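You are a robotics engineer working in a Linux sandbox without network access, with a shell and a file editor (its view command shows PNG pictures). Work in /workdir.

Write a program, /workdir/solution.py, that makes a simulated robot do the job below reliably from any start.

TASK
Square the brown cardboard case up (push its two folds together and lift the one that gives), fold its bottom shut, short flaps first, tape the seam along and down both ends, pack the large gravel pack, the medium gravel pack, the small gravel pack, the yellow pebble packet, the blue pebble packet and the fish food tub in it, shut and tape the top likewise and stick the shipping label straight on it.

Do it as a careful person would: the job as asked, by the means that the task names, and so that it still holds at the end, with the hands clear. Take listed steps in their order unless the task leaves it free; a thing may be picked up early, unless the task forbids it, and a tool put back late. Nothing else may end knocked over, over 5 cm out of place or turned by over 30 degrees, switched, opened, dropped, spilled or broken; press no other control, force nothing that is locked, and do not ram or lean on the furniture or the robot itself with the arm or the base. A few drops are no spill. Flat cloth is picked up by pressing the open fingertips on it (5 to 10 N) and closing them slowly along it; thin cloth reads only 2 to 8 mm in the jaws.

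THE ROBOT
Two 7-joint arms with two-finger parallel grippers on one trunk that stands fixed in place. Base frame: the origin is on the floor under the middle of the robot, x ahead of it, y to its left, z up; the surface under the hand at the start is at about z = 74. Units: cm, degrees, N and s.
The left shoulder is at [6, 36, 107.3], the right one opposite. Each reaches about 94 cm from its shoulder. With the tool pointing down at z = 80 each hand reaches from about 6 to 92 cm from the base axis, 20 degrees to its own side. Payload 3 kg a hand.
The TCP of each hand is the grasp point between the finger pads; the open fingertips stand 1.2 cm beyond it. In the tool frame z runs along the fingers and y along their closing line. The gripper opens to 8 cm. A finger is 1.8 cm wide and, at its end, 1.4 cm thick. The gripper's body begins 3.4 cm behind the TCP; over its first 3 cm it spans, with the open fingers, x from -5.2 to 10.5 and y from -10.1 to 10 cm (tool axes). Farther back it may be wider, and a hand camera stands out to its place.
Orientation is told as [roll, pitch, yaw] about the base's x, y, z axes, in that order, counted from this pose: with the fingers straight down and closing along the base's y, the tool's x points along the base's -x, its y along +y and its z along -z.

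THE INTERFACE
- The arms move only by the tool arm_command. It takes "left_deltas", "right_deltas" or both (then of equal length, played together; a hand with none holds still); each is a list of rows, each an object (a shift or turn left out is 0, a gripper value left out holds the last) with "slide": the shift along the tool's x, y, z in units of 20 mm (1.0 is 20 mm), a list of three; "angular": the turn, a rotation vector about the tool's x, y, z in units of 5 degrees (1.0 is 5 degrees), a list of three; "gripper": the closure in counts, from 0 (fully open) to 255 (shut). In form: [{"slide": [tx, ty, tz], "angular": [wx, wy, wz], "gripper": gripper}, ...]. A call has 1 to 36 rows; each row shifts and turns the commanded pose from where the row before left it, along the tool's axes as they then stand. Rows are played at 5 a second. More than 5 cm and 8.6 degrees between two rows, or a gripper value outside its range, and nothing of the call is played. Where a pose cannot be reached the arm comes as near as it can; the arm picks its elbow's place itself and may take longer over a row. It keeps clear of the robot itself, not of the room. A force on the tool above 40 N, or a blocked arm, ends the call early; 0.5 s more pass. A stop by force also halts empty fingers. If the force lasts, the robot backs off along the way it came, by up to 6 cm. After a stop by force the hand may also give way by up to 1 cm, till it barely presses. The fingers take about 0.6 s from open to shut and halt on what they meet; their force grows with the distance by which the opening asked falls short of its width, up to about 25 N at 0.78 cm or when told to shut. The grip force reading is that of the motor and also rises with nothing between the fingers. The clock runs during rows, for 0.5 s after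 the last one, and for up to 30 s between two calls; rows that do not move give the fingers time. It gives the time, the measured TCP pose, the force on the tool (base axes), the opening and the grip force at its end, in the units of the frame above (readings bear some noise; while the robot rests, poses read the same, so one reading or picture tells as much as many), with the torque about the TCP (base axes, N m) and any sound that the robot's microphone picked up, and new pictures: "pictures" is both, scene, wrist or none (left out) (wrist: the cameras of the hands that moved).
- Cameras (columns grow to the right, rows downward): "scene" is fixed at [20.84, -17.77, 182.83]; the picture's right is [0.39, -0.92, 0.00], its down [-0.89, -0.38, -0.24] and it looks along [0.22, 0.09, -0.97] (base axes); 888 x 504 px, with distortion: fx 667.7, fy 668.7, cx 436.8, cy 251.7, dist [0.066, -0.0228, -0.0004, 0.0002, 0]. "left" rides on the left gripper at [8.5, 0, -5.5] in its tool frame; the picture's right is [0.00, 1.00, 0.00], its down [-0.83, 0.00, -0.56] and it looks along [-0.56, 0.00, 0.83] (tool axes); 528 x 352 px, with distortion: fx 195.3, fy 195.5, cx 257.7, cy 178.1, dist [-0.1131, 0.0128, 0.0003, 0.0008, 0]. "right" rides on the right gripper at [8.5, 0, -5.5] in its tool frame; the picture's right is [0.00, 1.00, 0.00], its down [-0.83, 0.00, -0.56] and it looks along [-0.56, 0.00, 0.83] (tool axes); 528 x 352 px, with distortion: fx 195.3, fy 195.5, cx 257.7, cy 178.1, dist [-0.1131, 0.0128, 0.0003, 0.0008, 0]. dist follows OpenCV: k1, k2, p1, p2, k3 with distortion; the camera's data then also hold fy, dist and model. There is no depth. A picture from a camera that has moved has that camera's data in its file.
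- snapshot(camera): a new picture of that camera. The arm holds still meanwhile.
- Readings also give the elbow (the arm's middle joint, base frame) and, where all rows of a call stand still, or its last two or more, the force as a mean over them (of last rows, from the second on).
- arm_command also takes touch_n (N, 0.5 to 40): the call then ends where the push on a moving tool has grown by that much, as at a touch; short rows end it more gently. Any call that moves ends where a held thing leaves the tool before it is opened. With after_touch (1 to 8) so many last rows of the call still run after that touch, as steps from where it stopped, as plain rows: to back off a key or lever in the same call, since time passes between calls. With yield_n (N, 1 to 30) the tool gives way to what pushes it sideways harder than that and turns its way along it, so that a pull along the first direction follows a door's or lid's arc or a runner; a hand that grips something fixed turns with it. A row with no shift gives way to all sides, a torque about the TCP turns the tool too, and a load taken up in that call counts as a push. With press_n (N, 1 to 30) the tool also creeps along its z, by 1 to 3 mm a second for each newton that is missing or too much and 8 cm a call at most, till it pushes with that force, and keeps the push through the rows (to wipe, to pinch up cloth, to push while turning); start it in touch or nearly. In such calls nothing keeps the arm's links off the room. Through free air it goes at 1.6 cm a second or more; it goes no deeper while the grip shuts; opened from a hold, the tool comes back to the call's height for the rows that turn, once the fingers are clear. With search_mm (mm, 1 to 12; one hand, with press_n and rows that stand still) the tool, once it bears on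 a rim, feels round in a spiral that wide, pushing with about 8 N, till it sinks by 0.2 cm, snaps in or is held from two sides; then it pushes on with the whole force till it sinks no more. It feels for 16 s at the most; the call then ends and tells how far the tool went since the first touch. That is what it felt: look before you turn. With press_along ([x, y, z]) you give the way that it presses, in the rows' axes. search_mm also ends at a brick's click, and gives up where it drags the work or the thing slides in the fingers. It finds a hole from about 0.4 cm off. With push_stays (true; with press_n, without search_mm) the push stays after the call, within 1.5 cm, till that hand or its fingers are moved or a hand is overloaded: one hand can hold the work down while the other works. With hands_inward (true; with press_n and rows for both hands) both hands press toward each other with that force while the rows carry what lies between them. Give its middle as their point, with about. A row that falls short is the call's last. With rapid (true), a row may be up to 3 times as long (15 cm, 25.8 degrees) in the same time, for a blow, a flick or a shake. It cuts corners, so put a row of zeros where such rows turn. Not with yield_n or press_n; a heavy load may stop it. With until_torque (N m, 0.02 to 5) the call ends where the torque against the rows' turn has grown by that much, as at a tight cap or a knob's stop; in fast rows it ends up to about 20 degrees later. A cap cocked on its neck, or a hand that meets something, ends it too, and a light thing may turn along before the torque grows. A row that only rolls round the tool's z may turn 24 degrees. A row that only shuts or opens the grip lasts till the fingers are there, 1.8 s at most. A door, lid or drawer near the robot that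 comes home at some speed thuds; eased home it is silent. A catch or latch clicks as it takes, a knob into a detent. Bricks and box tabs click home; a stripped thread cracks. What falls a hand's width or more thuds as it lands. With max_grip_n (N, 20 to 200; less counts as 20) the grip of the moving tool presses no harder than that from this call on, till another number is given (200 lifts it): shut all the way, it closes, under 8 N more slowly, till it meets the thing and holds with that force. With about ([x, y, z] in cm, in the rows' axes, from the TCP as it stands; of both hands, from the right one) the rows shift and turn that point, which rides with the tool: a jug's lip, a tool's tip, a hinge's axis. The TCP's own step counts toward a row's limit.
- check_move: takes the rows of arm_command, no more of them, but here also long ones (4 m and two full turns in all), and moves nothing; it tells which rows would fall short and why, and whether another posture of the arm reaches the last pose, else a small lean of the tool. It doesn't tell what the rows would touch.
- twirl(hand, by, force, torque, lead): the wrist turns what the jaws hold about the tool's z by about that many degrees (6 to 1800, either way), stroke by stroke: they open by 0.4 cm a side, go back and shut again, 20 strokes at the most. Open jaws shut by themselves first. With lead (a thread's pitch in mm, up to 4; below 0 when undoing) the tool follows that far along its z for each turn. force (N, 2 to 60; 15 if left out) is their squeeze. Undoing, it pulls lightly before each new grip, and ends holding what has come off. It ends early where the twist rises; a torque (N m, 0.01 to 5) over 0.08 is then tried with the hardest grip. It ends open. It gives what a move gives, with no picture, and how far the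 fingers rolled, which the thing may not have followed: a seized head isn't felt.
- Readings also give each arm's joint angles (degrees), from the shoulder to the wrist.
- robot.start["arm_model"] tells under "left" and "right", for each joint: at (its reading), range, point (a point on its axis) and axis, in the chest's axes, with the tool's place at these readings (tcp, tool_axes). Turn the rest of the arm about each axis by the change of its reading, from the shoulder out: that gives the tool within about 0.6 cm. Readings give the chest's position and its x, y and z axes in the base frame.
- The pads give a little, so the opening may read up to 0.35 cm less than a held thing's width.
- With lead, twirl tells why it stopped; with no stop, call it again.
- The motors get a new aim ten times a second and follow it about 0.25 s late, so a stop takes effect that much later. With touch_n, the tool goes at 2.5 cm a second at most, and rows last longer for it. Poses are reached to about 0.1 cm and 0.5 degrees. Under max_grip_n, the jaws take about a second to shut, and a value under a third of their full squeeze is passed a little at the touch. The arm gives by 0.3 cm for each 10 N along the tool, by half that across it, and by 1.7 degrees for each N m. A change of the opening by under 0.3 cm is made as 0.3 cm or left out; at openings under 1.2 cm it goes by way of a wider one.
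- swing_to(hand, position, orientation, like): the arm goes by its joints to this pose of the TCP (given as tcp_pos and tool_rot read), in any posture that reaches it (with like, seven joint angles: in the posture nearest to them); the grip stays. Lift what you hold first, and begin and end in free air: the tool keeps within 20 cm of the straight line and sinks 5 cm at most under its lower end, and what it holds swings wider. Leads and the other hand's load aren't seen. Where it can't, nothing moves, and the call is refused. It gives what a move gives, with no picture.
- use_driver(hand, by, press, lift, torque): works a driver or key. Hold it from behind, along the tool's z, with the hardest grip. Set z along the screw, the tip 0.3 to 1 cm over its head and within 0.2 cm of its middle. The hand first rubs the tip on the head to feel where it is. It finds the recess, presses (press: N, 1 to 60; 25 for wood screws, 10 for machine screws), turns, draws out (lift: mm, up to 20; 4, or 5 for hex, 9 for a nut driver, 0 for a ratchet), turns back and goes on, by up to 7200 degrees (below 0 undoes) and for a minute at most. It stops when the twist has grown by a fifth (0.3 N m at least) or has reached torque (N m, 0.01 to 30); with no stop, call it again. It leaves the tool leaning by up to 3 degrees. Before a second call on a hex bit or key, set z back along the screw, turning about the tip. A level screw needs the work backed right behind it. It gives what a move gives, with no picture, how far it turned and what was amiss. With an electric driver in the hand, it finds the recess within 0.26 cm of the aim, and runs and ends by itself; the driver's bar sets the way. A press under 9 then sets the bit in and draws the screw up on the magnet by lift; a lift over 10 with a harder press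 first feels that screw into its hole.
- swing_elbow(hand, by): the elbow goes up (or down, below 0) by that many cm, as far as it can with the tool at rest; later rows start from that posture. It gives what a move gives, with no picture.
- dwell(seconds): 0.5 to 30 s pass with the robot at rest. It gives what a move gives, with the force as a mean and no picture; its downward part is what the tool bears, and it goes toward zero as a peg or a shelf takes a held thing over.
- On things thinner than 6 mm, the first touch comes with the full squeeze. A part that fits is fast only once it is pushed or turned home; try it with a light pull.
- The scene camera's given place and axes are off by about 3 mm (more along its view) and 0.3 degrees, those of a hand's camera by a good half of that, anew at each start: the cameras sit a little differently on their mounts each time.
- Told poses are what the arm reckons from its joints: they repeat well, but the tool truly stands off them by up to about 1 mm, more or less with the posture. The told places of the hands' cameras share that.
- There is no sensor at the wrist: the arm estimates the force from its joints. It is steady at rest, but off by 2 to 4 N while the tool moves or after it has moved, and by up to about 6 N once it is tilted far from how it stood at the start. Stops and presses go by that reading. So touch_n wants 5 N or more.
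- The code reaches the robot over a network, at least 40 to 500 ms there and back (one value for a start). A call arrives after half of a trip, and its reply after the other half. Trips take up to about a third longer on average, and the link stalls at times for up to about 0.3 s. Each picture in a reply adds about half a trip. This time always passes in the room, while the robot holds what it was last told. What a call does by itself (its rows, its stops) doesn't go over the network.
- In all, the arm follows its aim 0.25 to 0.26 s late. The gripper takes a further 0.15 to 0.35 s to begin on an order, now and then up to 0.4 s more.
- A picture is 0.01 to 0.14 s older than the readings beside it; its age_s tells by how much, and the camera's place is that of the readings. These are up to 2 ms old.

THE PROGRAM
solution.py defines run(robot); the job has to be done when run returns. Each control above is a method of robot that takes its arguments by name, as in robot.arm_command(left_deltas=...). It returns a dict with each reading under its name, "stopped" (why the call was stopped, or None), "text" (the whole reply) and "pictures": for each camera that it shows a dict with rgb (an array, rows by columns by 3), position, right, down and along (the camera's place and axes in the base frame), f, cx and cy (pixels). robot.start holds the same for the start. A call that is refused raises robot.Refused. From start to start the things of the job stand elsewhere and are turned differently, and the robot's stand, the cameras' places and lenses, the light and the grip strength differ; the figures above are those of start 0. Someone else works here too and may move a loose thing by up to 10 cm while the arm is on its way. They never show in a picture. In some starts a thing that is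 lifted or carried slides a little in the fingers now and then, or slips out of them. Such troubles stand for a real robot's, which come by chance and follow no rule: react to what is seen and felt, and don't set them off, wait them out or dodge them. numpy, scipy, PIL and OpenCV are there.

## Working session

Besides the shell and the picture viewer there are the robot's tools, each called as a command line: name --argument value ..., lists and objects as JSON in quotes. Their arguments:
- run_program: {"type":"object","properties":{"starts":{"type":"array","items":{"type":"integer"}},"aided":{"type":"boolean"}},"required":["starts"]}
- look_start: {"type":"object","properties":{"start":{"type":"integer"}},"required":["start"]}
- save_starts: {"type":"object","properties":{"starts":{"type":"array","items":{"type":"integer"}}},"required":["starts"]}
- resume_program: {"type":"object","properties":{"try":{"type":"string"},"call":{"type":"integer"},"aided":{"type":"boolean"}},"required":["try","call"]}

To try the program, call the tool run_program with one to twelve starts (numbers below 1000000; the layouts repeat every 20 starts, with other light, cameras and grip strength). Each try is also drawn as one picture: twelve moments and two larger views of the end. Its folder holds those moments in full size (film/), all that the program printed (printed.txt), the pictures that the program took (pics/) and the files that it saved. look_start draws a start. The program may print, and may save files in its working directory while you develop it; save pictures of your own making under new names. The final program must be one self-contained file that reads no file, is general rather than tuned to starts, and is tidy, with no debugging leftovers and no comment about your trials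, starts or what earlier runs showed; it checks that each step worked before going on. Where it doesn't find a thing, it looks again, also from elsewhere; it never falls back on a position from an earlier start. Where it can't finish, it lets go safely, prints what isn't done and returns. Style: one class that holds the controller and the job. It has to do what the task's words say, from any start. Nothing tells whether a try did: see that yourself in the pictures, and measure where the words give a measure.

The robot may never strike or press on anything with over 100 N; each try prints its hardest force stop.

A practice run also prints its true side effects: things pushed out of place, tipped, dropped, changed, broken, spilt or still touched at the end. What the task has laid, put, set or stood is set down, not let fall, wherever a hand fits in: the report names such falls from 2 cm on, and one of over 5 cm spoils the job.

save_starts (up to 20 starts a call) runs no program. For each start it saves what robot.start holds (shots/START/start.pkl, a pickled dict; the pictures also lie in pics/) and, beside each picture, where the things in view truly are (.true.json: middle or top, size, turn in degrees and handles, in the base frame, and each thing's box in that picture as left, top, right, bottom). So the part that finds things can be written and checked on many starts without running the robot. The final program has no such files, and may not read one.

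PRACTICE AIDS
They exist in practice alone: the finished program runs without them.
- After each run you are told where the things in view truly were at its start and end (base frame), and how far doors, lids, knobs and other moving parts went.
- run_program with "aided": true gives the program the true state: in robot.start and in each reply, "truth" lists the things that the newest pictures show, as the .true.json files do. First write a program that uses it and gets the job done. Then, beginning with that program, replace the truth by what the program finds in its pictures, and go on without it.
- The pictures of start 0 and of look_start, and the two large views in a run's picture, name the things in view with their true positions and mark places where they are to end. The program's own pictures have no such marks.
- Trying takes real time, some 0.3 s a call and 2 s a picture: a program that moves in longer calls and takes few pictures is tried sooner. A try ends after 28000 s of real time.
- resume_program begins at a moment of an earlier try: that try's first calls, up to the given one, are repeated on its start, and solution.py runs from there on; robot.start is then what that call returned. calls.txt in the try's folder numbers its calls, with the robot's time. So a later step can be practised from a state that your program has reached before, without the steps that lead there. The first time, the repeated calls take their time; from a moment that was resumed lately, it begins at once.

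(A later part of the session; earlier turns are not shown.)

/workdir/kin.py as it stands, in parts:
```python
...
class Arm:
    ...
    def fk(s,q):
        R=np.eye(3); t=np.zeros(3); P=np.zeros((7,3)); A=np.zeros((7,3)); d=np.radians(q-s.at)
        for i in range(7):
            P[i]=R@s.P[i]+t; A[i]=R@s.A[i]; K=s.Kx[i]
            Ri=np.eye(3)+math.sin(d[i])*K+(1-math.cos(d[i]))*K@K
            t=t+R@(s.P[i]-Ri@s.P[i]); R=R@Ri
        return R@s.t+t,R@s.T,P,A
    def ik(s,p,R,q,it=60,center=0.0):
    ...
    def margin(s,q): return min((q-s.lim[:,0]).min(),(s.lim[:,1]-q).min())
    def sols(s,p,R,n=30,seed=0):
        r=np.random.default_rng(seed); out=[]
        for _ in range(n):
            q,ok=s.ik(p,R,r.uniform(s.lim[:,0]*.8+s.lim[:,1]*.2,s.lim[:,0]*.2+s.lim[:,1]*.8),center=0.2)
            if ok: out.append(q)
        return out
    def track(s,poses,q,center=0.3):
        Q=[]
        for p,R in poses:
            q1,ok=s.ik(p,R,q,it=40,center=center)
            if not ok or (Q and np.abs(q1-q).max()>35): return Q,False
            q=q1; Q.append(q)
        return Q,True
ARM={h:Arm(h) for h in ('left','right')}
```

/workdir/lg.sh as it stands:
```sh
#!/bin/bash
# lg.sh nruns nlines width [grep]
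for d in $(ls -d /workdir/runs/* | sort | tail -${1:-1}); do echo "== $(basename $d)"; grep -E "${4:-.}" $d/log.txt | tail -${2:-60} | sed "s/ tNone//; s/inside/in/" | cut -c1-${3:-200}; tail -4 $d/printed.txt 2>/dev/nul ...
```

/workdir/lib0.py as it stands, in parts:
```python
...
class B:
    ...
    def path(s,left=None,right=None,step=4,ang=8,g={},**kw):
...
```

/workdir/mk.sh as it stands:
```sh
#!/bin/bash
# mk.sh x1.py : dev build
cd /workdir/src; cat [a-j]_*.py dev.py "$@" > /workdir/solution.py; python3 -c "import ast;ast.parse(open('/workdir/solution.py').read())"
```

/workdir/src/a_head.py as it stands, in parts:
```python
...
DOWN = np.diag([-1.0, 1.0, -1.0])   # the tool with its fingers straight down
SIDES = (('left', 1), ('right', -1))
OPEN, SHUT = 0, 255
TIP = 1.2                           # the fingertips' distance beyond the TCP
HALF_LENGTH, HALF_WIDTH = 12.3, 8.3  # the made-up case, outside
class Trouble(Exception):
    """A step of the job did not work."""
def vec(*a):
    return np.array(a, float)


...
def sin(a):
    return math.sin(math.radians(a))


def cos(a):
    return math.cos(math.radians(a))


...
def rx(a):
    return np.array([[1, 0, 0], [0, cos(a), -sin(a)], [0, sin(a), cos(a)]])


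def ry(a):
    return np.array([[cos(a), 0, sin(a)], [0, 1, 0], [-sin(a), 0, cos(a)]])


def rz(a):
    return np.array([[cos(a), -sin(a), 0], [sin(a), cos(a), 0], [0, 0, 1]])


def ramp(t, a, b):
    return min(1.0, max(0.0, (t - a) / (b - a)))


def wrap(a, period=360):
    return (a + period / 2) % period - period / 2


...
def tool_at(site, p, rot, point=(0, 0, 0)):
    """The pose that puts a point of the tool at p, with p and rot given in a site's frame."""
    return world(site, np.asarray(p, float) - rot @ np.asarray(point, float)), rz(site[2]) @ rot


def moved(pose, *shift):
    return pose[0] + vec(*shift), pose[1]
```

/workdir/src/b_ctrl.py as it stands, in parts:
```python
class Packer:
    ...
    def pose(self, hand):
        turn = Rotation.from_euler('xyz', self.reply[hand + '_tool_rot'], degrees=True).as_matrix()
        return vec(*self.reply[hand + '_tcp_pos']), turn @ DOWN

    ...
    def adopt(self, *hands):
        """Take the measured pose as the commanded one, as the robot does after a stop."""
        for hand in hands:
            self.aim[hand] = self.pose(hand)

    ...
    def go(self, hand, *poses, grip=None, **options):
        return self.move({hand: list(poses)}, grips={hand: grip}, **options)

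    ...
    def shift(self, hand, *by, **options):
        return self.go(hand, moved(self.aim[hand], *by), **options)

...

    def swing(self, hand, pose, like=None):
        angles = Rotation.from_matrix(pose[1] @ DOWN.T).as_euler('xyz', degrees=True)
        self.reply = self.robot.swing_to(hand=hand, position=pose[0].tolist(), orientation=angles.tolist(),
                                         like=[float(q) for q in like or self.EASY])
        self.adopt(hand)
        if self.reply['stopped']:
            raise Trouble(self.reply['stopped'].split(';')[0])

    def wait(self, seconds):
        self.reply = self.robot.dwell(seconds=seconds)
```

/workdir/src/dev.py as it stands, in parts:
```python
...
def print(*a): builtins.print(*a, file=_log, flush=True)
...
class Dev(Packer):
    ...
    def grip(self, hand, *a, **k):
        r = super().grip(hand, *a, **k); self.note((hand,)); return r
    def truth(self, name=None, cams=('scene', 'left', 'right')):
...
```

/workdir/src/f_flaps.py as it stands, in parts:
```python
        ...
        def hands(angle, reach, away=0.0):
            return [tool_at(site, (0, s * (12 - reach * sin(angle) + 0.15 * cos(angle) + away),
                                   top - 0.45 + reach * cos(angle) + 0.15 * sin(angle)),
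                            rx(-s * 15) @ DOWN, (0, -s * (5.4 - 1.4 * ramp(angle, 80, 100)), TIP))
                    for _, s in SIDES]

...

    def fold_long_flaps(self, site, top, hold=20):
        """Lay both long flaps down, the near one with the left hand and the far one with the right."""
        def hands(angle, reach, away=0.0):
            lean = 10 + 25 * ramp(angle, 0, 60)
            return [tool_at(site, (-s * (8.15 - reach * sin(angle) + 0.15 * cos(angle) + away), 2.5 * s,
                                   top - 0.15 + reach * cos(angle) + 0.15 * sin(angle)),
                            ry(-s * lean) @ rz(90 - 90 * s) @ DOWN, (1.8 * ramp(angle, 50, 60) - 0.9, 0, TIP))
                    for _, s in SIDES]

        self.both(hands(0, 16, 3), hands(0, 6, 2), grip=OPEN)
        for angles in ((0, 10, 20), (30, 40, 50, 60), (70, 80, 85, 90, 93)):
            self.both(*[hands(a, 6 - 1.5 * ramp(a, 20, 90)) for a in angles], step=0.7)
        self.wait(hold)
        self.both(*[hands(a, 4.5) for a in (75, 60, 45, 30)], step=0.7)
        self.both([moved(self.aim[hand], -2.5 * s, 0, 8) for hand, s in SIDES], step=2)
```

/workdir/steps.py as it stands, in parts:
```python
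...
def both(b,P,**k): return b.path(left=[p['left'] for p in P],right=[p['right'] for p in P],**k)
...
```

```bash
cd /workdir/src
python3 - <<'E'
s=open('f_flaps.py').read()
s=s.replace("""away), 2.5 * s,""","""away), 4 * s,""")
s=s.replace("""        self.both(hands(0, 16, 3), hands(0, 6, 2), grip=OPEN)
""","""        left, right = hands(0, 16, 3)
        self.go('left', moved(left, 0, 22, 4), grip=OPEN)
        self.swing('right', right, [-45, 30, -25, 80, 30, 80, 90])
        self.both(hands(0, 16, 3), hands(0, 6, 2), grip=OPEN)
""").replace("top, hold=20):\n        \"\"\"Lay","top, hold=8):\n        \"\"\"Lay")
open('f_flaps.py','w').write(s)
E
cat ../kin.py; grep -n "long" -A28 ../steps.py | head -60
```

```text
import numpy as np, pickle, math
from scipy.spatial.transform import Rotation as Rot
_d=pickle.load(open('/workdir/shots/0/start.pkl','rb'))
class Arm:
    def __init__(s,h):
        m=_d['arm_model'][h]; s.at=np.array(m['at']); s.lim=np.array(m['range']); s.P=np.array(m['point'])+[0,0,107.29]
        s.A=np.array(m['axis']); s.A/=np.linalg.norm(s.A,axis=1)[:,None]; s.t=np.array(m['tcp'])+[0,0,107.29]; s.T=np.array(m['tool_axes']).T
        s.Kx=[np.array([[0,-a[2],a[1]],[a[2],0,-a[0]],[-a[1],a[0],0]]) for a in s.A]
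    def fk(s,q):
        R=np.eye(3); t=np.zeros(3); P=np.zeros((7,3)); A=np.zeros((7,3)); d=np.radians(q-s.at)
        for i in range(7):
            P[i]=R@s.P[i]+t; A[i]=R@s.A[i]; K=s.Kx[i]
            Ri=np.eye(3)+math.sin(d[i])*K+(1-math.cos(d[i]))*K@K
            t=t+R@(s.P[i]-Ri@s.P[i]); R=R@Ri
        return R@s.t+t,R@s.T,P,A
    def ik(s,p,R,q,it=60,center=0.0):
        q=np.array(q,float); mid=s.lim.mean(1); half=(s.lim[:,1]-s.lim[:,0])/2
        for k in range(it):
            p0,R0,P,A=s.fk(q); e=np.r_[(p-p0)/30,Rot.from_matrix(R@R0.T).as_rotvec()]
            n=np.linalg.norm(e)
            if n<2e-3 and (k>3 or not center): return q,True
            J=np.vstack([np.cross(A,p0-P).T/30,A.T]); Ji=J.T@np.linalg.inv(J@J.T+1e-3*np.eye(6))
            dq=Ji@(e*min(1,0.4/n))
            if center and k<it-15:
                u=(q-mid)/half; dq+=(np.eye(7)-Ji@J)@(-center*u**7)
            q=np.clip(q+np.degrees(dq),s.lim[:,0],s.lim[:,1])
        return q,n<5e-3
    def margin(s,q): return min((q-s.lim[:,0]).min(),(s.lim[:,1]-q).min())
    def sols(s,p,R,n=30,seed=0):
        r=np.random.default_rng(seed); out=[]
        for _ in range(n):
            q,ok=s.ik(p,R,r.uniform(s.lim[:,0]*.8+s.lim[:,1]*.2,s.lim[:,0]*.2+s.lim[:,1]*.8),center=0.2)
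            if ok: out.append(q)
        return out
    def track(s,poses,q,center=0.3):
        Q=[]
        for p,R in poses:
            q1,ok=s.ik(p,R,q,it=40,center=center)
            if not ok or (Q and np.abs(q1-q).max()>35): return Q,False
            q=q1; Q.append(q)
        return Q,True
ARM={h:Arm(h) for h in ('left','right')}
67:def longflaps(b,c,top,dwell=20):
68-    def hands(be,r,extra=0):
69-        out={}
70-        for h,s in (('left',-1),('right',1)):
71-            lam=10+25*ramp(be,0,60)
72-            R=Ry(s*lam)@rot(0,0,0 if s<0 else 180); tip=V(c[0]+s*(8.15-r*sind(be)+0.15*cosd(be)+extra),c[1]-2.5*s,top-0.15+r*cosd(be)+0.15*sind(be))
73-            out[h]=(tip-R@V(-0.9+1.8*ramp(be,50,60),0,1.2),R)
74-        return out
75-    both(b,[hands(0,16,3),hands(0,6,2)],g={'left':0,'right':0}); tr(b,'at'); b.snap('scene')
76-    for bs in ((0,10,20),(30,40),(50,60),(70,80),(85,90),(93,)):
77-        both(b,[hands(x,6-1.5*ramp(x,20,90)) for x in bs],step=0.7); tr(b,bs[-1])
78-    truth(b,'g1')
79-    print(b.o['left_elbow'],b.o['right_elbow'])
80-    b.o=b.r.dwell(seconds=dwell)
81-    both(b,[hands(x,4.5) for x in (75,60,45,30)],step=0.7); tr(b,'back')
82-    b.path(left=[(b.cp('left')+V(-3,0,8),None)],right=[(b.cp('right')+V(2,0,8),None)],step=2); tr(b,'up')
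```

```bash
cd /workdir; cat > tmp/k1.py <<'E'
import sys; sys.path.insert(0,'/workdir')
exec(open('/workdir/src/a_head.py').read())
from kin import ARM
np.set_printoptions(precision=0,suppress=True,linewidth=200)
top=18.15
def hands(site,angle, reach, away=0.0):
    lean = 10 + 25 * ramp(angle, 0, 60)
    return [tool_at(site, (-s * (8.15 - reach * sin(angle) + 0.15 * cos(angle) + away), 4 * s,
                           top - 0.15 + reach * cos(angle) + 0.15 * sin(angle)),
                    ry(-s * lean) @ rz(90 - 90 * s) @ DOWN, (1.8 * ramp(angle, 50, 60) - 0.9, 0, TIP)) for _, s in SIDES]
for cx in (46,53):
    site=(cx,-29,0)
    P=[hands(site,0,16,3)[1],hands(site,0,6,2)[1]]+[hands(site,a,6-1.5*ramp(a,20,90))[1] for a in range(0,91,15)]
    S=ARM['right'].sols(*P[0],n=40)
    S.sort(key=lambda q:ARM['right'].fk(q)[2][3][1])
    for q in S[::2][:12]:
        Q,ok=ARM['right'].track(P,q,0.05)
        print(cx,q,ARM['right'].fk(q)[2][3],ok,min(ARM['right'].margin(x) for x in Q).round())
E
python3 tmp/k1.py
```

```text
46 [ 117.  -83.  -65.  106.  -68.  118. -129.] [ 27. -60. 114.] True 11.0
46 [ -60.   89.  118.  105.  -72.  124. -127.] [ 28. -60. 112.] True 6.0
46 [ -70.   66.  106.  107.  -55.  104. -136.] [ 23. -59. 122.] True 28.0
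46 [ 104.  -43.  -83.  110.  -38.   89. -148.] [ 19. -54. 131.] True 49.0
46 [ 102.  -30.  -87.  111.  -27.   83. -155.] [ 17. -49. 135.] True 49.0
46 [ 101.  -29.  -87.  111.  -26.   82. -156.] [ 17. -49. 135.] True 49.0
46 [ -79.   26.   92.  111.  -24.   81. -158.] [ 17. -48. 136.] True 48.0
46 [ -37.    2.   41.  112.   -0.   76. -176.] [ 15. -36. 139.] True 33.0
46 [ -15.    1.   18.  112.    0.   76. -177.] [ 15. -36. 139.] True 32.0
46 [  16.    1.  -13.  112.    1.   76. -177.] [ 15. -35. 139.] True 29.0
46 [  25.    1.  -22.  112.    1.   76. -177.] [ 15. -35. 139.] True 28.0
46 [  27.    1.  -24.  112.    1.   76. -177.] [ 15. -35. 139.] True 28.0
53 [ 126.  -78.  -71.   90.  -70.  116. -137.] [ 30. -56. 116.] True 15.0
53 [ -49.   88.  118.   90.  -80.  125. -135.] [ 32. -55. 112.] True 6.0
53 [ -59.   58.   95.   92.  -52.  101. -144.] [ 27. -54. 124.] True 34.0
53 [ 121.  -45.  -95.   93.  -41.   93. -150.] [ 25. -52. 129.] True 40.0
53 [ -55.   32.   72.   95.  -27.   86. -159.] [ 23. -47. 133.] True 51.0
53 [ 125.  -31. -109.   95.  -26.   86. -159.] [ 23. -47. 133.] True 36.0
53 [ 127.  -28. -113.   95.  -23.   84. -161.] [ 23. -45. 134.] True 35.0
53 [ -41.   20.   50.   96.  -14.   82. -168.] [ 22. -41. 135.] True 41.0
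53 [ -14.   14.   18.   96.   -4.   80. -174.] [ 22. -37. 136.] True 35.0
53 [   8.   14.   -6.   96.    2.   80. -178.] [ 21. -35. 136.] True 30.0
53 [  15.   14.  -14.   96.    4.   80. -180.] [ 21. -34. 136.] True 28.0
53 [  20.   14.  -19.   96.    5.   81. -180.] [ 21. -33. 136.] True 27.0
```

```bash
cd /workdir; cat e12.py e13.py e14.py | cut -c1-260
```

```text
def run(robot):
    b=B(robot)
    square(b,49,-8,-48)
    T=truth(b,'s1')
    c=V(*T['bW']['centre']); c[2]=82.3
    roll(b,c,V(52,-30,87),(0,2.2))
    truth(b,'s2',full=True)
    shortflaps(b,V(52,-30),92)
    truth(b,'s3')
def main(b):
    b.snap('scene')
    for i in range(3): b.go('right',b.cp('right')+V(0,0,1.5),step=.5); tp(b,'lift'); shot(b,'l%d'%i,'left')
    for i in range(2): b.go('right',b.cp('right')+V(0,-3,1.5),step=.5); tp(b,'lift'); shot(b,'l%d'%(i+3),'left')
    b.go('right',b.cp('right')+V(0,-22,3),step=2); tp(b,'away'); shot(b,'l5','left')
    shot(b,'s0','scene')
    print(b.last['truth'])
def main(b):
    b.snap('scene')
    R=Rz(-30)@Ry(-55)@rot(); tip=V(X-6.3,Y+8,top); p=tip-R@V(0.9,0,1.2)
    b.path(left=[(p+V(0,0,6),R),(p+V(0,0,1),R)],step=2,g={'left':255}); b.st('near')
    b.path(left=[(p+V(0,0,-0.9),R)],step=.2); b.st('hold'); print(b.o['left_joint angles'],b.o['left_elbow'])
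    mv(b,'back',(-10,top+8,80),(-16,top+3,100),(-16,top-4,100),step=2); print(b.o['right_joint angles'],b.o['right_elbow'])
    e=-12.3
    for phi in (100,110,120):
        mv(b,'turn',(e-2,top-4,phi),step=.5); print(b.o['right_joint angles'],b.o['right_elbow'])
        for d in (1.0,0.8,.6,.4,.2,0,-.3): mv(b,'wall',(e-d,top-4,phi),step=.2)
        for z in (2.5,1): mv(b,'wall',(e-d,top-z,phi),step=.5)
        mv(b,'turn',(e-2,top-1,phi),step=.5)
    truth(b,'d0')
    mv(b,'off',(-17,top,110),(-17,top+8,90),(22,top+8,60),step=2)
    b.path(left=[(b.cp('left')+V(0,0,8),None),(V(45,5,105),rot(0,0,-90)),camframe(V(50,-18,87),V(50,2,92),V(0,0,1))]); 
    truth(b,'d1')
```

```bash
cd /workdir/src; sed -i 's/\[-45, 30, -25, 80, 30, 80, 90\]/[-62, 60, 100, 98, -53, 102, -140]/' f_flaps.py
cat > g_tape.py <<'E'

    # ---- taping ----

    @staticmethod
    def on_handle(gun, back=0.0):
        """The grasp of the lying tape gun, slanted so that the handle's end bears on the hand."""
        return tool_at(gun, (-4.8, -1.7, 2.9), ry(-21) @ DOWN, (0, 0, back))

    def take_gun(self, gun):
        self.swing('right', moved(self.on_handle(gun, 12), 0, 0, 14), [-35, 0, 0, 125, 0, 55, -45])
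        self.go('right', self.on_handle(gun, 12), self.on_handle(gun, 4), grip=OPEN)
        if self.go('right', self.on_handle(gun), step=0.5, touch_n=12):
            raise Trouble('the fingers met the tape gun too early')
        if not 1.7 < self.grip('right', SHUT) < 2.7:
            raise Trouble('the tape gun is not in the fingers')
        self.go('right', moved(self.on_handle(gun), 0, 0, 3), step=0.7)
        self.go('right', moved(self.on_handle(gun), 0, 0, 30), step=2)

    def return_gun(self, gun):
        self.go('right', moved(self.on_handle(gun), 0, 0, 30), moved(self.on_handle(gun), 0, 0, 5), step=2, turn=5)
        self.go('right', moved(self.on_handle(gun), 0, 0, -0.3), step=0.4, touch_n=7)
        self.grip('right', OPEN)
        self.go('right', self.on_handle(gun, 6), step=1.5)
        self.go('right', moved(self.on_handle(gun, 12), 0, 0, 14))

    def tape_seam(self, site, top):
        """Tack the long flaps together, then run a strip up one end, along the seam and down the other."""
        def roller(y, z, slope):
            gun = np.column_stack([(0, cos(slope), -sin(slope)), (0, sin(slope), cos(slope)), (1, 0, 0)])
            return tool_at(site, vec(0, y, top + z + 0.25) + gun @ vec(-18.9, 3.35, 0), gun @ ry(-21) @ DOWN)

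        def on_seam(z):
            return tool_at(site, (0, 8, top + z), rx(-20) @ rz(-90) @ DOWN, (0.9, 0, TIP))

        def on_edge(z):
            return tool_at(site, (-6.3, 8, top + z), rz(-30) @ ry(-55) @ DOWN, (0.9, 0, TIP))

        def corner(side, angle, radius, slope):
            return roller(side * (HALF_LENGTH - 0.3 + radius * cos(angle)), radius * sin(angle) - 0.3, slope)

        self.swing('left', on_seam(14), [-45, 15, 0, 100, 0, 60, 45])
        self.go('left', on_seam(7), grip=OPEN)
        self.go('left', on_seam(0.1), step=0.7)
        self.go('left', on_seam(-0.5), step=0.2)
        self.go('right', roller(-22, 14, 55), step=3, turn=6)
        self.go('right', roller(-2, 8, 55), roller(-2, 2.5, 55), step=2)
        self.go('right', roller(-2, 0.7, 55), step=0.3)
        self.go('right', roller(-6, 0.7, 55), step=0.5)
        self.go('right', roller(-6, 12, 55), step=1)
        self.go('right', roller(-14, 12, 55), step=2)
        self.go('left', on_seam(8), on_edge(8), on_edge(1), step=2, grip=SHUT)
        self.go('left', on_edge(-0.9), step=0.2)
        self.go('right', roller(10, 8, 80), roller(16, 3, 100), roller(16, -5.3, 100), step=2, turn=5)
        self.go('right', roller(HALF_LENGTH + 2, -5.3, 100), step=1)
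        self.go('right', roller(HALF_LENGTH - 0.1, -5.3, 100), step=0.3)
        for z in (-4, -2, -0.8):
            self.go('right', roller(HALF_LENGTH - 0.1, z, 100), step=0.5)
        self.go('right', corner(1, 0, 0.8, 95), corner(1, 30, 1.0, 85), corner(1, 60, 1.1, 70), corner(1, 90, 1.0, 55), step=0.3, turn=3)
        for y in (8, 0, -8, -12):
            self.go('right', roller(y, 0.7, 50), step=1)
        self.go('right', corner(-1, 75, 1.1, 42), corner(-1, 50, 1.15, 33), corner(-1, 25, 1.1, 27), corner(-1, 0, 0.8, 25), step=0.3, turn=3)
        for z in (-2, -4, -6):
            self.go('right', roller(-HALF_LENGTH - 0.4, z, 25), step=0.5)
        self.go('right', roller(-HALF_LENGTH - 11, -3, 25), step=1)
        self.go('right', roller(-HALF_LENGTH - 13, 10, 40), step=2)
        self.go('left', on_edge(10), step=2)
E
cat > x3.py <<'E'
def main(b):
    b.show = ('inside',)
    T = b.truth(None); t = T['inside']; site = (*t['top'][:2], wrap(t['yaw'] + 90))
    b.fold_long_flaps(site, 18.15)
    b.go('left', moved(b.aim['left'], -3, 25, 6))
    b.swing('right', (vec(site[0] - 2, -55, 108), DOWN))
    T.update(b.truth('t0')); print(T.keys()); t = T['inside']; site = (*t['top'][:2], wrap(t['yaw'] + 90))
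    g = T['gun']; gun = (*g['centre'][:2], g['yaw']); print(g)
    b.take_gun(gun)
    b.tape_seam(site, 18.15)
    b.return_gun(gun)
    b.truth('t1')
E
cd ..; ./mk.sh x3.py; tail -2 runs/050_start6/calls.txt | cut -c1-200;  tail -1 runs/050_start15/calls.txt | cut -c1-200
```

```text
53 140.6 s snapshot
54 140.7 s snapshot
52 139.1 s snapshot
```

resume_program --try "050_start6" --call 51 --aided true

```text
start 6: the program ran to its end; ended at 195 s after 29 calls; force stops 1, the hardest at 50 N; side effects: tape gun is still touched; order box back bottom is still touched; order box front bottom is still touched; picture: runs/051_start6/film.png
truly, at the start (base frame, cm): brown cardboard case middle [64.0, -10.0, 74.1], turned -90.0 degrees; large gravel pack middle [63.3, 14.9, 76.3], turned 2.0 degrees; brown cardboard case inside top [59.5, -10.0, 82.3], turned -90.0 degrees; medium gravel pack middle [62.7, 23.2, 76.0], turned 5.0 degrees; small gravel pack middle [62.0, 31.4, 75.8], turned 8.0 degrees; yellow pebble packet middle [52.6, 14.1, 75.7], turned 6.0 degrees; blue pebble packet middle [52.0, 22.3, 75.7], turned 1.0 degrees; fish food tub middle [51.4, 30.6, 76.3], turned 4.0 degrees; shipping label middle [81.5, -45.0, 81.5], turned -90.0 degrees; brown cardboard case back bottom flap middle [55.0, -26.0, 75.0], turned to 0.0 degrees (shut 90.0, open 0.0); brown cardboard case back wall middle [64.0, -26.0, 75.0], turned to 178.0 degrees (shut 90.0, open 0.0); brown cardboard case front bottom flap middle [55.0, -10.0, 74.1], turned to 0.0 degrees (shut 90.0, open 0.0); order tray middle [58.2, 22.8, 74.6], turned 4.0 degrees; brown cardboard case back top flap middle [73.1, -26.0, 75.0], turned to 0.0 degrees (shut 90.0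, open 0.0); brown cardboard case left bottom flap middle [55.3, -6.0, 74.8], turned to 0.0 degrees (shut 90.0, open 0.0); brown cardboard case left wall middle [64.0, -6.0, 74.8], turned to 2.0 degrees (shut 90.0, open 0.0)
truly, at the end (base frame, cm): brown cardboard case middle [52.7, -22.7, 87.1], turned -68.0 degrees; large gravel pack middle [63.3, 14.9, 76.3], turned 2.0 degrees; brown cardboard case inside top [60.2, -19.7, 91.5], turned -68.0 degrees; medium gravel pack middle [62.7, 23.2, 76.0], turned 5.0 degrees; small gravel pack middle [62.0, 31.4, 75.8], turned 8.0 degrees; yellow pebble packet middle [52.6, 14.1, 75.7], turned 6.0 degrees; shipping label middle [81.5, -45.0, 81.5], turned -90.0 degrees; brown cardboard case left bottom flap middle [57.2, -12.3, 91.7], turned to 90.4 degrees (shut 90.0, open 0.0); blue tape gun middle [64.2, -56.9, 106.9], turned 10.0 degrees; brown cardboard case left wall middle [55.8, -8.6, 87.0], turned to 88.8 degrees (shut 90.0, open 0.0); brown cardboard case front bottom flap middle [52.7, -22.7, 96.1], turned to 0.9 degrees (shut 90.0, open 0.0); brown cardboard case back bottom flap middle [68.0, -17.0, 96.1], turned to -0.4 degrees (shut 90.0, open 0.0); brown cardboard case back wall middle [67.9, -17.0, 87.1], turned to 91.2 degrees (shut 90.0, open 0.0); brown cardboard case right bottom flap middle [63.4, -27.4, 91.6], turned to 91.1 degrees (shut 90.0, open 0.0); brown cardboard case left top flap middle [55.8, -8.6, 78.3], turned to -0.0 degrees (shut 90.0, open 0.0); brown cardboard case back top flap middle [67.8, -17.1, 78.0], turned to 1.8 degrees (shut 90.0, open 0.0)
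truly, parts that move: brown cardboard case back bottom flap turns from 90 (shut) to 0 (open) degrees: 0 at the start, -0.8 to 0 on the way, -0.4 at the end; brown cardboard case back wall turns from 90 (shut) to 0 (open) degrees: 178 at the start, 46.4 to 178 on the way, 91.2 at the end; brown cardboard case front bottom flap turns from 90 (shut) to 0 (open) degrees: 0 at the start, 0 to 2.4 on the way, 0.9 at the end; brown cardboard case back top flap turns from 90 (shut) to 0 (open) degrees: 0 at the start, 0 to 1.8 on the way, 1.8 at the end; brown cardboard case left bottom flap turns from 90 (shut) to 0 (open) degrees: 0 at the start, 0 to 148.8 on the way, 90.4 at the end; brown cardboard case left wall turns from 90 (shut) to 0 (open) degrees: 2 at the start, 2 to 133.6 on the way, 88.8 at the end; brown cardboard case left top flap turns from 90 (shut) to 0 (open) degrees: 0 at the start, 0 to 0 on the way, -0 at the end; brown cardboard case front top flap turns from 90 (shut) to 0 (open) degrees: 0 at the start, 0 to 1.5 on the way, 0.2 at the end
```

```bash
cd /workdir; ./lg.sh 1 60 190
```

```text
== 051_start6
  truth None t=140 lB=91 lW=90 rB=92 in(53.0 -28.9 91.5) y-90
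fold_long:321 L(40.6 -2.9 113.0) F(1 -1 -1) lB=91 rB=92 rW=90 in(53.0 -28.9 91.5) y-90 
fold_long:323 L(41.6 -24.9 99.0) F(-1 -2 0) R(64.4 -32.9 99.0) F(1 2 1) bB=-1 lB=91 lW=88 rB=91 in(54.8 -20.5 91.5) y-61 
fold_long:325 L(45.5 -25.0 98.5) F(-2 0 -1) R(60.4 -32.8 98.6) F(0 1 0) bB=-1 lB=91 lW=88 rB=91 in(56.6 -20.3 91.5) y-63 
fold_long:325 L(49.3 -24.9 96.2) F(-2 0 2) R(56.6 -32.9 96.2) F(0 2 1) bB=-1 fB=1 lB=90 lW=89 rB=91 in(59.9 -19.7 91.5) y-67 
fold_long:325 L(49.4 -24.9 93.4) F(-1 0 2) R(56.8 -32.8 94.4) F(0 0 23) fB=2 lB=90 lW=89 rB=91 in(60.1 -19.8 91.5) y-69 
fold_long:327 L(45.7 -24.9 96.6) F(0 0 0) R(60.3 -32.8 96.8) F(1 1 -1) bB=-1 fB=1 lB=90 rB=91 rW=89 in(60.1 -19.8 91.5) y-69 
fold_long:328 L(43.2 -25.0 104.7) F(0 0 -1) R(62.8 -32.8 104.7) F(0 0 0) bB=-1 fB=1 lB=90 rB=91 rW=89 in(60.1 -19.8 91.5) y-69 
main:458 L(40.2 -0.0 110.7) F(0 0 -1) bB=-1 fB=1 lB=90 rB=91 rW=89 in(60.1 -19.8 91.5) y-69 
  truth t0 t=175 bB=-1 fB=1 lB=90 lW=89 rB=91 in(60.1 -19.8 91.5) y-69
dict_keys(['case', 'large', 'in', 'medium', 'small', 'yellow', 'blue', 'tub', 'label', 'lB', 'rB', 'lW', 'fB', 'bB', 'bW', 'lT', 'rW', 'gun'])
{'name': 'blue tape gun', 'centre': [64.0, -57.0, 76.9], 'size': [30.7, 12.5, 5.8], 'yaw': 10.0, 'tilt': 0, 'foot_top_z': [74.0, 79.8], 'handles': [[55.1, -60.3, 76.9]]}
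take_gun:340 R(58.2 -59.9 80.7) F(1 -1 1) fB=1 lB=90 lW=89 in(60.1 -19.8 91.5) y-69 
take_gun:341 R(59.6 -59.6 77.0) F(-2 0 2) fB=1 lB=90 lW=89 in(60.1 -19.8 91.5) y-69 
take_gun:343 R(59.6 -59.6 77.0) F(2 -2 0) w2.21 fB=1 lB=90 lW=89 in(60.1 -19.8 91.5) y-69 
take_gun:345 R(59.6 -59.6 79.9) F(0 0 -6) w2.21 fB=1 lB=90 lW=89 in(60.1 -19.8 91.5) y-69 
take_gun:346 R(59.6 -59.5 106.9) F(1 0 -6) w2.21 bB=-1 fB=1 lB=90 lW=89 rB=91 in(60.1 -19.8 91.5) y-69 
tape_seam:371 L(57.3 -12.7 100.5) F(-1 1 1) bB=-1 fB=1 lB=90 lW=89 rB=91 in(60.1 -19.8 91.5) y-69 
tape_seam:372 L(57.5 -12.7 97.3) F(-2 -1 1) R(59.5 -59.5 107.0) F(2 0 -4) w2.21 fB=1 lB=90 lW=89 rB=91 in(60.3 -19.7 91.5) y-68 TROUBLE stopped in row 9 (left hand): the force on the tool pa
    q (2 35 46 102 -25 37 -13) (-9 -1 -17 126 18 40 -48) []
ABORT stopped in row 9 (left hand): the force on the tool passed its limit at 50 N (the readings are from after the stop)
  truth abort t=194 bT=2 fB=1 lB=90 lW=89 rB=91 in(60.2 -19.7 91.5) y-68
```

```bash
cd /workdir/src; python3 - <<'E'
s=open('b_ctrl.py').read()
a=s.index("    def swing("); b=s.index("    def wait(")
s=s[:a]+'''    def swing(self, hand, pose, like=None):
        """Take up a posture high above the work, then come straight down to the pose."""
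        if self.aim[hand][0][2] < self.ALOFT - 1:
            self.shift(hand, 0, 0, self.ALOFT - self.aim[hand][0][2])
        angles = Rotation.from_matrix(pose[1] @ DOWN.T).as_euler('xyz', degrees=True)
        self.reply = self.robot.swing_to(hand=hand, position=[pose[0][0], pose[0][1], max(pose[0][2], self.ALOFT)],
                                         orientation=angles.tolist(), like=[float(q) for q in like or self.EASY])
        self.adopt(hand)
        if self.reply['stopped']:
            raise Trouble(self.reply['stopped'].split(';')[0])
        self.go(hand, pose)

'''+s[b:]
s=s.replace("    EASY =","    ALOFT = 116\n    EASY =")
open('b_ctrl.py','w').write(s)
s=open('f_flaps.py').read()
s=s.replace("self.swing('right', right, [","self.swing('right', moved(right, 0, -12, 0), [")
open('f_flaps.py','w').write(s)
E
cd ..; ./mk.sh x3.py
```

```text
(no output)
```

resume_program --try "050_start6" --call 51 --aided true

```text
start 6: the program ran to its end; ended at 179 s after 21 calls; force stops 0; side effects: none; picture: runs/052_start6/film.png
truly, at the start (base frame, cm): brown cardboard case middle [64.0, -10.0, 74.1], turned -90.0 degrees; large gravel pack middle [63.3, 14.9, 76.3], turned 2.0 degrees; brown cardboard case inside top [59.5, -10.0, 82.3], turned -90.0 degrees; medium gravel pack middle [62.7, 23.2, 76.0], turned 5.0 degrees; small gravel pack middle [62.0, 31.4, 75.8], turned 8.0 degrees; yellow pebble packet middle [52.6, 14.1, 75.7], turned 6.0 degrees; blue pebble packet middle [52.0, 22.3, 75.7], turned 1.0 degrees; fish food tub middle [51.4, 30.6, 76.3], turned 4.0 degrees; shipping label middle [81.5, -45.0, 81.5], turned -90.0 degrees; brown cardboard case back bottom flap middle [55.0, -26.0, 75.0], turned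 to 0.0 degrees (shut 90.0, open 0.0); brown cardboard case back wall middle [64.0, -26.0, 75.0], turned to 178.0 degrees (shut 90.0, open 0.0); brown cardboard case front bottom flap middle [55.0, -10.0, 74.1], turned to 0.0 degrees (shut 90.0, open 0.0); order tray middle [58.2, 22.8, 74.6], turned 4.0 degrees; brown cardboard case back top flap middle [73.1, -26.0, 75.0], turned to 0.0 degrees (shut 90.0, open 0.0); brown cardboard case left bottom flap middle [55.3, -6.0, 74.8], turned to 0.0 degrees (shut 90.0, open 0.0); brown cardboard case left wall middle [64.0, -6.0, 74.8], turned to 2.0 degrees (shut 90.0, open 0.0)
truly, at the end (base frame, cm): brown cardboard case middle [45.0, -28.8, 87.0], turned -90.0 degrees; large gravel pack middle [63.3, 14.9, 76.3], turned 2.0 degrees; brown cardboard case inside top [53.1, -28.8, 91.5], turned -90.0 degrees; medium gravel pack middle [62.7, 23.2, 76.0], turned 5.0 degrees; small gravel pack middle [62.0, 31.4, 75.8], turned 8.0 degrees; yellow pebble packet middle [52.6, 14.1, 75.7], turned 6.0 degrees; blue pebble packet middle [52.0, 22.3, 75.7], turned 1.0 degrees; fish food tub middle [51.4, 30.6, 76.3], turned 4.0 degrees; shipping label middle [81.5, -45.0, 81.5], turned -90.0 degrees; brown cardboard case right bottom flap middle [53.2, -37.1, 91.6], turned to 91.4 degrees (shut 90.0, open 0.0); brown cardboard case right wall middle [53.1, -41.1, 87.0], turned to 88.9 degrees (shut 90.0, open 0.0); brown cardboard case front bottom flap middle [48.2, -28.8, 94.5], turned to 52.2 degrees (shut 90.0, open 0.0); brown cardboard case back bottom flap middle [58.1, -29.1, 94.5], turned to 52.9 degrees (shut 90.0, open 0.0); brown cardboard case left bottom flap middle [53.1, -20.8, 91.6], turned to 90.7 degrees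 (shut 90.0, open 0.0); brown cardboard case left wall middle [53.2, -16.8, 87.0], turned to 88.9 degrees (shut 90.0, open 0.0); brown cardboard case right top flap middle [53.1, -41.1, 78.3], turned to -0.0 degrees (shut 90.0, open 0.0)
truly, parts that move: brown cardboard case back bottom flap turns from 90 (shut) to 0 (open) degrees: 0 at the start, 0 to 90.3 on the way, 52.9 at the end; brown cardboard case back wall turns from 90 (shut) to 0 (open) degrees: 178 at the start, 90.1 to 178 on the way, 91.1 at the end; brown cardboard case front bottom flap turns from 90 (shut) to 0 (open) degrees: 0 at the start, 0 to 89.3 on the way, 52.2 at the end; brown cardboard case back top flap turns from 90 (shut) to 0 (open) degrees: 0 at the start, 0 to 0 on the way, 0 at the end; brown cardboard case left bottom flap turns from 90 (shut) to 0 (open) degrees: 0 at the start, 0 to 90.8 on the way, 90.7 at the end; brown cardboard case left wall turns from 90 (shut) to 0 (open) degrees: 2 at the start, 2 to 89.9 on the way, 88.9 at the end; brown cardboard case right bottom flap turns from 90 (shut) to 0 (open) degrees: 91.5 at the start, 91.4 to 91.5 on the way, 91.4 at the end; brown cardboard case right wall turns from 90 (shut) to 0 (open) degrees: 89.9 at the start, 88.9 to 89.9 on the way, 88.9 at the end
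```

```bash
cd /workdir; ./lg.sh 1 70 190
```

```text
== 052_start6
  truth None t=140 lB=91 lW=90 rB=92 in(53.0 -28.9 91.5) y-90
fold_long:326 L(40.6 -2.9 113.0) F(0 -2 0) lB=91 rB=92 rW=90 in(53.0 -28.9 91.5) y-90 
fold_long:327 R(52.8 -46.2 116.1) F(1 2 0) lB=91 lW=90 rB=92 in(53.0 -28.9 91.5) y-90 
fold_long:327 R(65.4 -44.8 109.0) F(1 1 1) lB=91 lW=90 rB=92 in(53.0 -28.9 91.5) y-90 
fold_long:328 L(41.6 -25.0 99.0) F(-2 0 0) R(64.4 -32.8 99.0) F(1 1 1) lB=91 lW=90 rB=92 in(53.0 -28.9 91.5) y-90 
fold_long:330 L(45.4 -25.0 98.6) F(-6 0 4) R(60.5 -32.8 98.7) F(6 1 3) bB=19 fB=18 lB=91 lW=90 rB=92 in(53.0 -28.9 91.5) y-91 
fold_long:330 L(49.0 -25.1 96.4) F(-9 0 3) R(56.8 -32.9 96.3) F(6 0 2) bB=59 fB=57 lB=91 lW=90 rB=91 in(53.0 -29.0 91.5) y-91 
fold_long:330 L(49.7 -24.9 93.8) F(3 -1 6) R(56.4 -32.8 93.7) F(-3 1 6) bB=90 fB=88 lB=91 lW=90 rB=91 in(53.2 -28.9 91.5) y-91 
fold_long:332 L(45.7 -24.9 96.7) F(0 1 0) R(60.3 -32.9 96.7) F(1 1 -1) bB=53 fB=52 lB=91 lW=89 rB=91 in(53.1 -28.8 91.5) y-90 
fold_long:333 L(43.2 -24.9 104.7) F(-1 -1 -1) R(62.8 -32.8 104.8) F(0 1 -1) bB=53 fB=52 lB=91 lW=89 rB=91 in(53.1 -28.8 91.5) y-90 
main:463 L(40.1 0.1 110.7) F(-1 0 0) bB=53 fB=52 lB=91 lW=89 rB=91 in(53.1 -28.8 91.5) y-90 
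main:464 R(62.8 -32.8 116.0) F(2 2 -1) bB=53 fB=52 lB=91 lW=89 rB=91 in(53.1 -28.8 91.5) y-90 
main:464 R(50.9 -55.0 108.1) F(0 2 0) bB=53 fB=52 lB=91 lW=89 rB=91 in(53.1 -28.8 91.5) y-90 
  truth t0 t=179 bB=53 fB=52 lB=91 lW=89 rB=91 in(53.1 -28.8 91.5) y-90
dict_keys(['case', 'large', 'in', 'medium', 'small', 'yellow', 'blue', 'tub', 'label', 'lB', 'rB', 'rW', 'lW', 'fB', 'bB', 'bW', 'rT'])
Traceback (most recent call last):
  File "solution.py", line 454, in run
    try: main(b)
         ~~~~^^^
  File "solution.py", line 466, in main
    g = T['gun']; gun = (*g['centre'][:2], g['yaw']); print(g)
        ~^^^^^^^
KeyError: 'gun'
```

```bash
cd /workdir/src; cat > x3.py <<'E'
def main(b):
    b.show = ('inside',)
    T = b.truth(None); t = T['inside']; site = (*t['top'][:2], wrap(t['yaw'] + 90))
    l = T['label']['centre']
    b.go('right', (vec(l[0] - 17, l[1] - 12, 108), DOWN))
    T.update(b.truth(None, ('right',)))
    g = T['gun']; gun = (*g['centre'][:2], g['yaw'])
    b.show = ()
    b.take_gun(gun)
    b.tape_seam(site, 18.15)
    b.truth('t0')
    b.return_gun(gun)
    b.show = ('inside', 'gun')
    b.truth('t1')
E
cd ..; ./mk.sh x3.py; tail -5 runs/052_start6/calls.txt | cut -c1-100
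```

```text
68 177.7 s swing_to
69 178.7 s arm_command
70 178.7 s snapshot
71 178.8 s snapshot
72 178.9 s snapshot
```

resume_program --try "052_start6" --call 69 --aided true

```text
start 6: the program ran to its end; ended at 211 s after 23 calls; force stops 0; side effects: order box back bottom is still touched; order box front bottom is still touched; tape gun is still touched; picture: runs/053_start6/film.png
truly, at the start (base frame, cm): brown cardboard case middle [64.0, -10.0, 74.1], turned -90.0 degrees; large gravel pack middle [63.3, 14.9, 76.3], turned 2.0 degrees; brown cardboard case inside top [59.5, -10.0, 82.3], turned -90.0 degrees; medium gravel pack middle [62.7, 23.2, 76.0], turned 5.0 degrees; small gravel pack middle [62.0, 31.4, 75.8], turned 8.0 degrees; yellow pebble packet middle [52.6, 14.1, 75.7], turned 6.0 degrees; blue pebble packet middle [52.0, 22.3, 75.7], turned 1.0 degrees; fish food tub middle [51.4, 30.6, 76.3], turned 4.0 degrees; shipping label middle [81.5, -45.0, 81.5], turned -90.0 degrees; brown cardboard case back bottom flap middle [55.0, -26.0, 75.0], turned to 0.0 degrees (shut 90.0, open 0.0); brown cardboard case back wall middle [64.0, -26.0, 75.0], turned to 178.0 degrees (shut 90.0, open 0.0); brown cardboard case front bottom flap middle [55.0, -10.0, 74.1], turned to 0.0 degrees (shut 90.0, open 0.0); order tray middle [58.2, 22.8, 74.6], turned 4.0 degrees; brown cardboard case back top flap middle [73.1, -26.0, 75.0], turned to 0.0 degrees (shut 90.0, open 0.0); brown cardboard case left bottom flap middle [55.3, -6.0, 74.8], turned to 0.0 degrees (shut 90.0, open 0.0); brown cardboard case left wall middle [64.0, -6.0, 74.8], turned to 2.0 degrees (shut 90.0, open 0.0)
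truly, at the end (base frame, cm): brown cardboard case middle [45.0, -28.8, 87.0], turned -90.0 degrees; large gravel pack middle [63.3, 14.9, 76.3], turned 2.0 degrees; brown cardboard case inside top [53.1, -28.8, 91.5], turned -90.0 degrees; medium gravel pack middle [62.7, 23.2, 76.0], turned 5.0 degrees; small gravel pack middle [62.0, 31.4, 75.8], turned 8.0 degrees; shipping label middle [81.5, -45.0, 81.5], turned -90.0 degrees; brown cardboard case left bottom flap middle [53.1, -20.8, 91.6], turned to 90.7 degrees (shut 90.0, open 0.0); blue tape gun middle [56.0, -55.1, 116.7], turned 55.0 degrees; brown cardboard case left wall middle [53.2, -16.8, 87.0], turned to 88.9 degrees (shut 90.0, open 0.0); brown cardboard case front bottom flap middle [49.0, -28.8, 92.0], turned to 90.1 degrees (shut 90.0, open 0.0); brown cardboard case back bottom flap middle [57.2, -29.1, 92.1], turned to 89.6 degrees (shut 90.0, open 0.0); brown cardboard case back wall middle [61.3, -29.1, 87.0], turned to 91.1 degrees (shut 90.0, open 0.0); brown cardboard case left top flap middle [53.2, -16.8, 78.3], turned to -0.0 degrees (shut 90.0, open 0.0); brown cardboard case right bottom flap middle [53.2, -37.1, 91.6], turned to 91.4 degrees (shut 90.0, open 0.0); brown cardboard case front top flap middle [45.0, -28.8, 78.0], turned to 0.7 degrees (shut 90.0, open 0.0); brown cardboard case right wall middle [53.1, -41.1, 87.0], turned to 88.9 degrees (shut 90.0, open 0.0)
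truly, parts that move: brown cardboard case back bottom flap turns from 90 (shut) to 0 (open) degrees: 0 at the start, 0 to 90.3 on the way, 89.6 at the end; brown cardboard case back wall turns from 90 (shut) to 0 (open) degrees: 178 at the start, 90.1 to 178 on the way, 91.1 at the end; brown cardboard case front bottom flap turns from 90 (shut) to 0 (open) degrees: 0 at the start, 0 to 90.1 on the way, 90.1 at the end; brown cardboard case back top flap turns from 90 (shut) to 0 (open) degrees: 0 at the start, 0 to 1.5 on the way, 1.4 at the end; brown cardboard case left bottom flap turns from 90 (shut) to 0 (open) degrees: 0 at the start, 0 to 90.8 on the way, 90.7 at the end; brown cardboard case left wall turns from 90 (shut) to 0 (open) degrees: 2 at the start, 2 to 89.9 on the way, 88.9 at the end; brown cardboard case right bottom flap turns from 90 (shut) to 0 (open) degrees: 91.5 at the start, 91.4 to 91.5 on the way, 91.4 at the end; brown cardboard case right wall turns from 90 (shut) to 0 (open) degrees: 89.9 at the start, 88.9 to 89.9 on the way, 88.9 at the end
```

```bash
cd /workdir; ./lg.sh 1 70 190
```

```text
== 053_start6
  truth None t=179 bB=53 fB=52 lB=91 lW=89 rB=91 in(53.1 -28.8 91.5) y-90
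main:463 R(64.5 -56.9 107.9) F(0 0 0) bB=53 fB=52 lB=91 lW=89 rB=91 in(53.1 -28.8 91.5) y-90 
  truth None t=180 bB=53 fB=52 lB=91 lW=89 rB=91 in(53.1 -28.8 91.5) y-90
take_gun:344 R(64.5 -56.9 116.0) F(1 1 0) bB=53 fB=52 lB=91 lW=89 rB=91 
take_gun:344 R(55.3 -60.3 102.1) F(1 -2 1) bB=53 lB=91 lW=89 rB=91 
take_gun:345 R(58.1 -59.9 80.7) F(1 -1 1) bT=2 lB=91 rB=91 rW=89 
take_gun:346 R(59.5 -59.7 77.0) F(1 -1 2) bT=2 lB=91 rB=91 rW=89 
take_gun:348 R(59.5 -59.6 77.0) F(0 -1 0) w2.21 bT=2 lB=91 rB=91 rW=89 
take_gun:350 R(59.5 -59.7 79.8) F(0 -2 -4) w2.21 bT=2 lB=91 rB=91 rW=89 
take_gun:351 R(59.5 -59.6 106.8) F(2 0 -4) w2.21 bB=53 fB=52 lB=91 lW=89 rB=91 
tape_seam:375 L(40.2 0.1 116.1) F(-1 0 -1) bB=53 fB=52 lB=91 rB=91 rW=89 
tape_seam:375 L(53.1 -21.2 107.6) F(-2 0 0) bB=53 fB=52 lB=91 lW=89 rB=91 
tape_seam:376 L(53.1 -21.3 100.5) F(-1 0 0) bB=53 fB=52 lB=91 lW=89 rB=91 
tape_seam:377 L(53.1 -21.3 94.1) F(-2 -1 10) bB=83 fB=83 lB=91 lW=89 rB=91 
tape_seam:378 L(53.1 -21.3 93.7) F(-1 0 11) w7.82 bB=89 fB=90 lB=91 lW=89 
tape_seam:379 L(53.1 -21.3 93.6) F(-1 0 10) w7.82 R(54.5 -59.1 120.0) F(0 3 -4) w2.21 bB=90 fB=90 lB=91 lW=89 TROUBLE the right hand fell short of its aim
    q (12 46 46 92 -26 40 -28) (-18 47 -12 30 -4 154 -53) []
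ABORT the right hand fell short of its aim
  truth abort t=211 bB=90 bT=1 fB=90 fT=1 lB=91 lW=89 rB=91
```

```bash
cd /workdir; cat > tmp/k2.py <<'E'
import sys; sys.path.insert(0,'/workdir')
exec(open('/workdir/src/a_head.py').read())
from kin import ARM
np.set_printoptions(precision=0,suppress=True,linewidth=200)
def roller(site,top,y, z, slope):
    gun = np.column_stack([(0, cos(slope), -sin(slope)), (0, sin(slope), cos(slope)), (1, 0, 0)])
    return tool_at(site, vec(0, y, top + z + 0.25) + gun @ vec(-18.9, 3.35, 0), gun @ ry(-21) @ DOWN)
A=ARM['right']
W=[(-22,14,55),(-16,6,55),(-2,2,55),(-6,12,55),(-14,9,55),(10,8,80),(16,3,100),(16,-5.3,100),(12.2,-5.3,100),(12,0.7,55),(0,0.7,50),(-12,0.7,50),(-12.7,-1,25),(-12.7,-6,25),(-21,-3,25),(-17,3,40),(-16,6,55)]
print(W)
for top in (18.15,10.3):
  for site in ((52.8,-29,0),(52.8,-22,0),(52.8,-16,0),(50,-29,0),(46,-29,0),(46,-20,0)):
    q=np.array([-18,47,-12,40,-4,154,-53.]); out=[]
    for w in W:
        p,R=roller(site,top,*w); q1,ok=A.ik(p,R,q,it=120,center=0.05)
        if ok: q=q1
        out.append('%3.0f/%3.0f'%(q1[3],q1[5]) if ok else '  --   ')
    print(top,site,*out)
E
python3 tmp/k2.py
```

```text
[(-22, 14, 55), (-16, 6, 55), (-2, 2, 55), (-6, 12, 55), (-14, 9, 55), (10, 8, 80), (16, 3, 100), (16, -5.3, 100), (12.2, -5.3, 100), (12, 0.7, 55), (0, 0.7, 50), (-12, 0.7, 50), (-12.7, -1, 25), (-12.7, -6, 25), (-21, -3, 25), (-17, 3, 40), (-16, 6, 55)]
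18.15 (52.8, -29, 0)   --     49/158  71/147  48/166  44/164  56/154  37/154  52/144  59/143  75/143  73/146  63/149  47/155  50/150   --     42/159  50/158
18.15 (52.8, -22, 0)   --     60/155  74/146  55/162  55/160  48/154   --      --     43/146  73/142  76/145  70/147  63/149  64/144  44/154  58/154  60/156
18.15 (52.8, -16, 0)  27/176   --      --     43/179  55/166  39/176   --      --      --     62/179  58/179  65/164  64/160  65/157  56/156  61/160  59/164
18.15 (50, -29, 0)  25/171  61/159  82/141  65/157  59/162  72/141  61/137  69/129  74/129  88/130  84/139  73/149  60/155  62/151  31/166  52/165  60/162
18.15 (46, -29, 0)  60/158  80/147  93/139  79/154  78/151  83/144  74/139  81/130  85/130  97/134  95/137  88/140  79/141  81/136  65/143  77/144  80/146
18.15 (46, -20, 0)  70/158  87/146  96/137  83/152  84/149  77/142  57/141  65/133  73/132  94/132  97/135  94/138  90/138  91/132  81/138  87/142  87/146
10.3 (52.8, -29, 0)  27/165  62/148  79/136  66/151  61/151  70/139  54/138  59/130  66/129  82/129  80/134  69/141  49/149  47/146   --     52/151  62/148
10.3 (52.8, -22, 0)  51/158  70/144  80/136  70/149  69/148  62/143   --     32/141  50/137  79/133  81/135  76/138  64/142  63/138  45/148  66/144  70/144
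10.3 (52.8, -16, 0)  59/156  75/143  81/135  72/147  73/146  54/143   --      --      --     75/131  81/133  79/136  72/138  71/135  60/142  73/142  74/143
10.3 (50, -29, 0)  56/154  74/142  88/134  77/147  74/145  79/139  66/137  71/129  76/128  90/129  88/132  80/135  66/140  64/137  41/148  67/142  74/142
10.3 (46, -29, 0)  73/147  88/136  99/130  89/143  87/140  92/134  81/130  84/122  89/122 101/125 100/128  92/130  81/133  80/129  65/137  82/136  88/136
10.3 (46, -20, 0)  82/146  94/135 101/128  93/141  93/139  85/133  65/132  69/125  76/124  99/123 102/126  98/129  91/130  90/125  81/131  92/133  94/135
```

```bash
cd /workdir/src; python3 - <<'E'
s=open('g_tape.py').read()
s=s.replace("roller(-22, 14, 55)","roller(-16, 6, 55)").replace("roller(-2, 8, 55)","roller(-2, 6, 55)")
s=s.replace("roller(-6, 12, 55)","roller(-6, 11, 55)").replace("roller(-14, 12, 55)","roller(-14, 7, 55)")
s=s.replace("roller(10, 8, 80), roller(16, 3, 100), roller(16, -5.3, 100)","roller(10, 6, 70), roller(15, 2, 90), roller(15, -5.3, 100)")
s=s.replace("""        self.go('right', roller(-HALF_LENGTH - 11, -3, 25), step=1)
        self.go('right', roller(-HALF_LENGTH - 13, 10, 40), step=2)
""","""        self.go('right', roller(-HALF_LENGTH - 3, -5, 30), roller(-17, 3, 45), roller(-16, 6, 55), step=1)
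""")
open('g_tape.py','w').write(s)
E
cd ..; ./mk.sh x3.py
```

```text
(no output)
```

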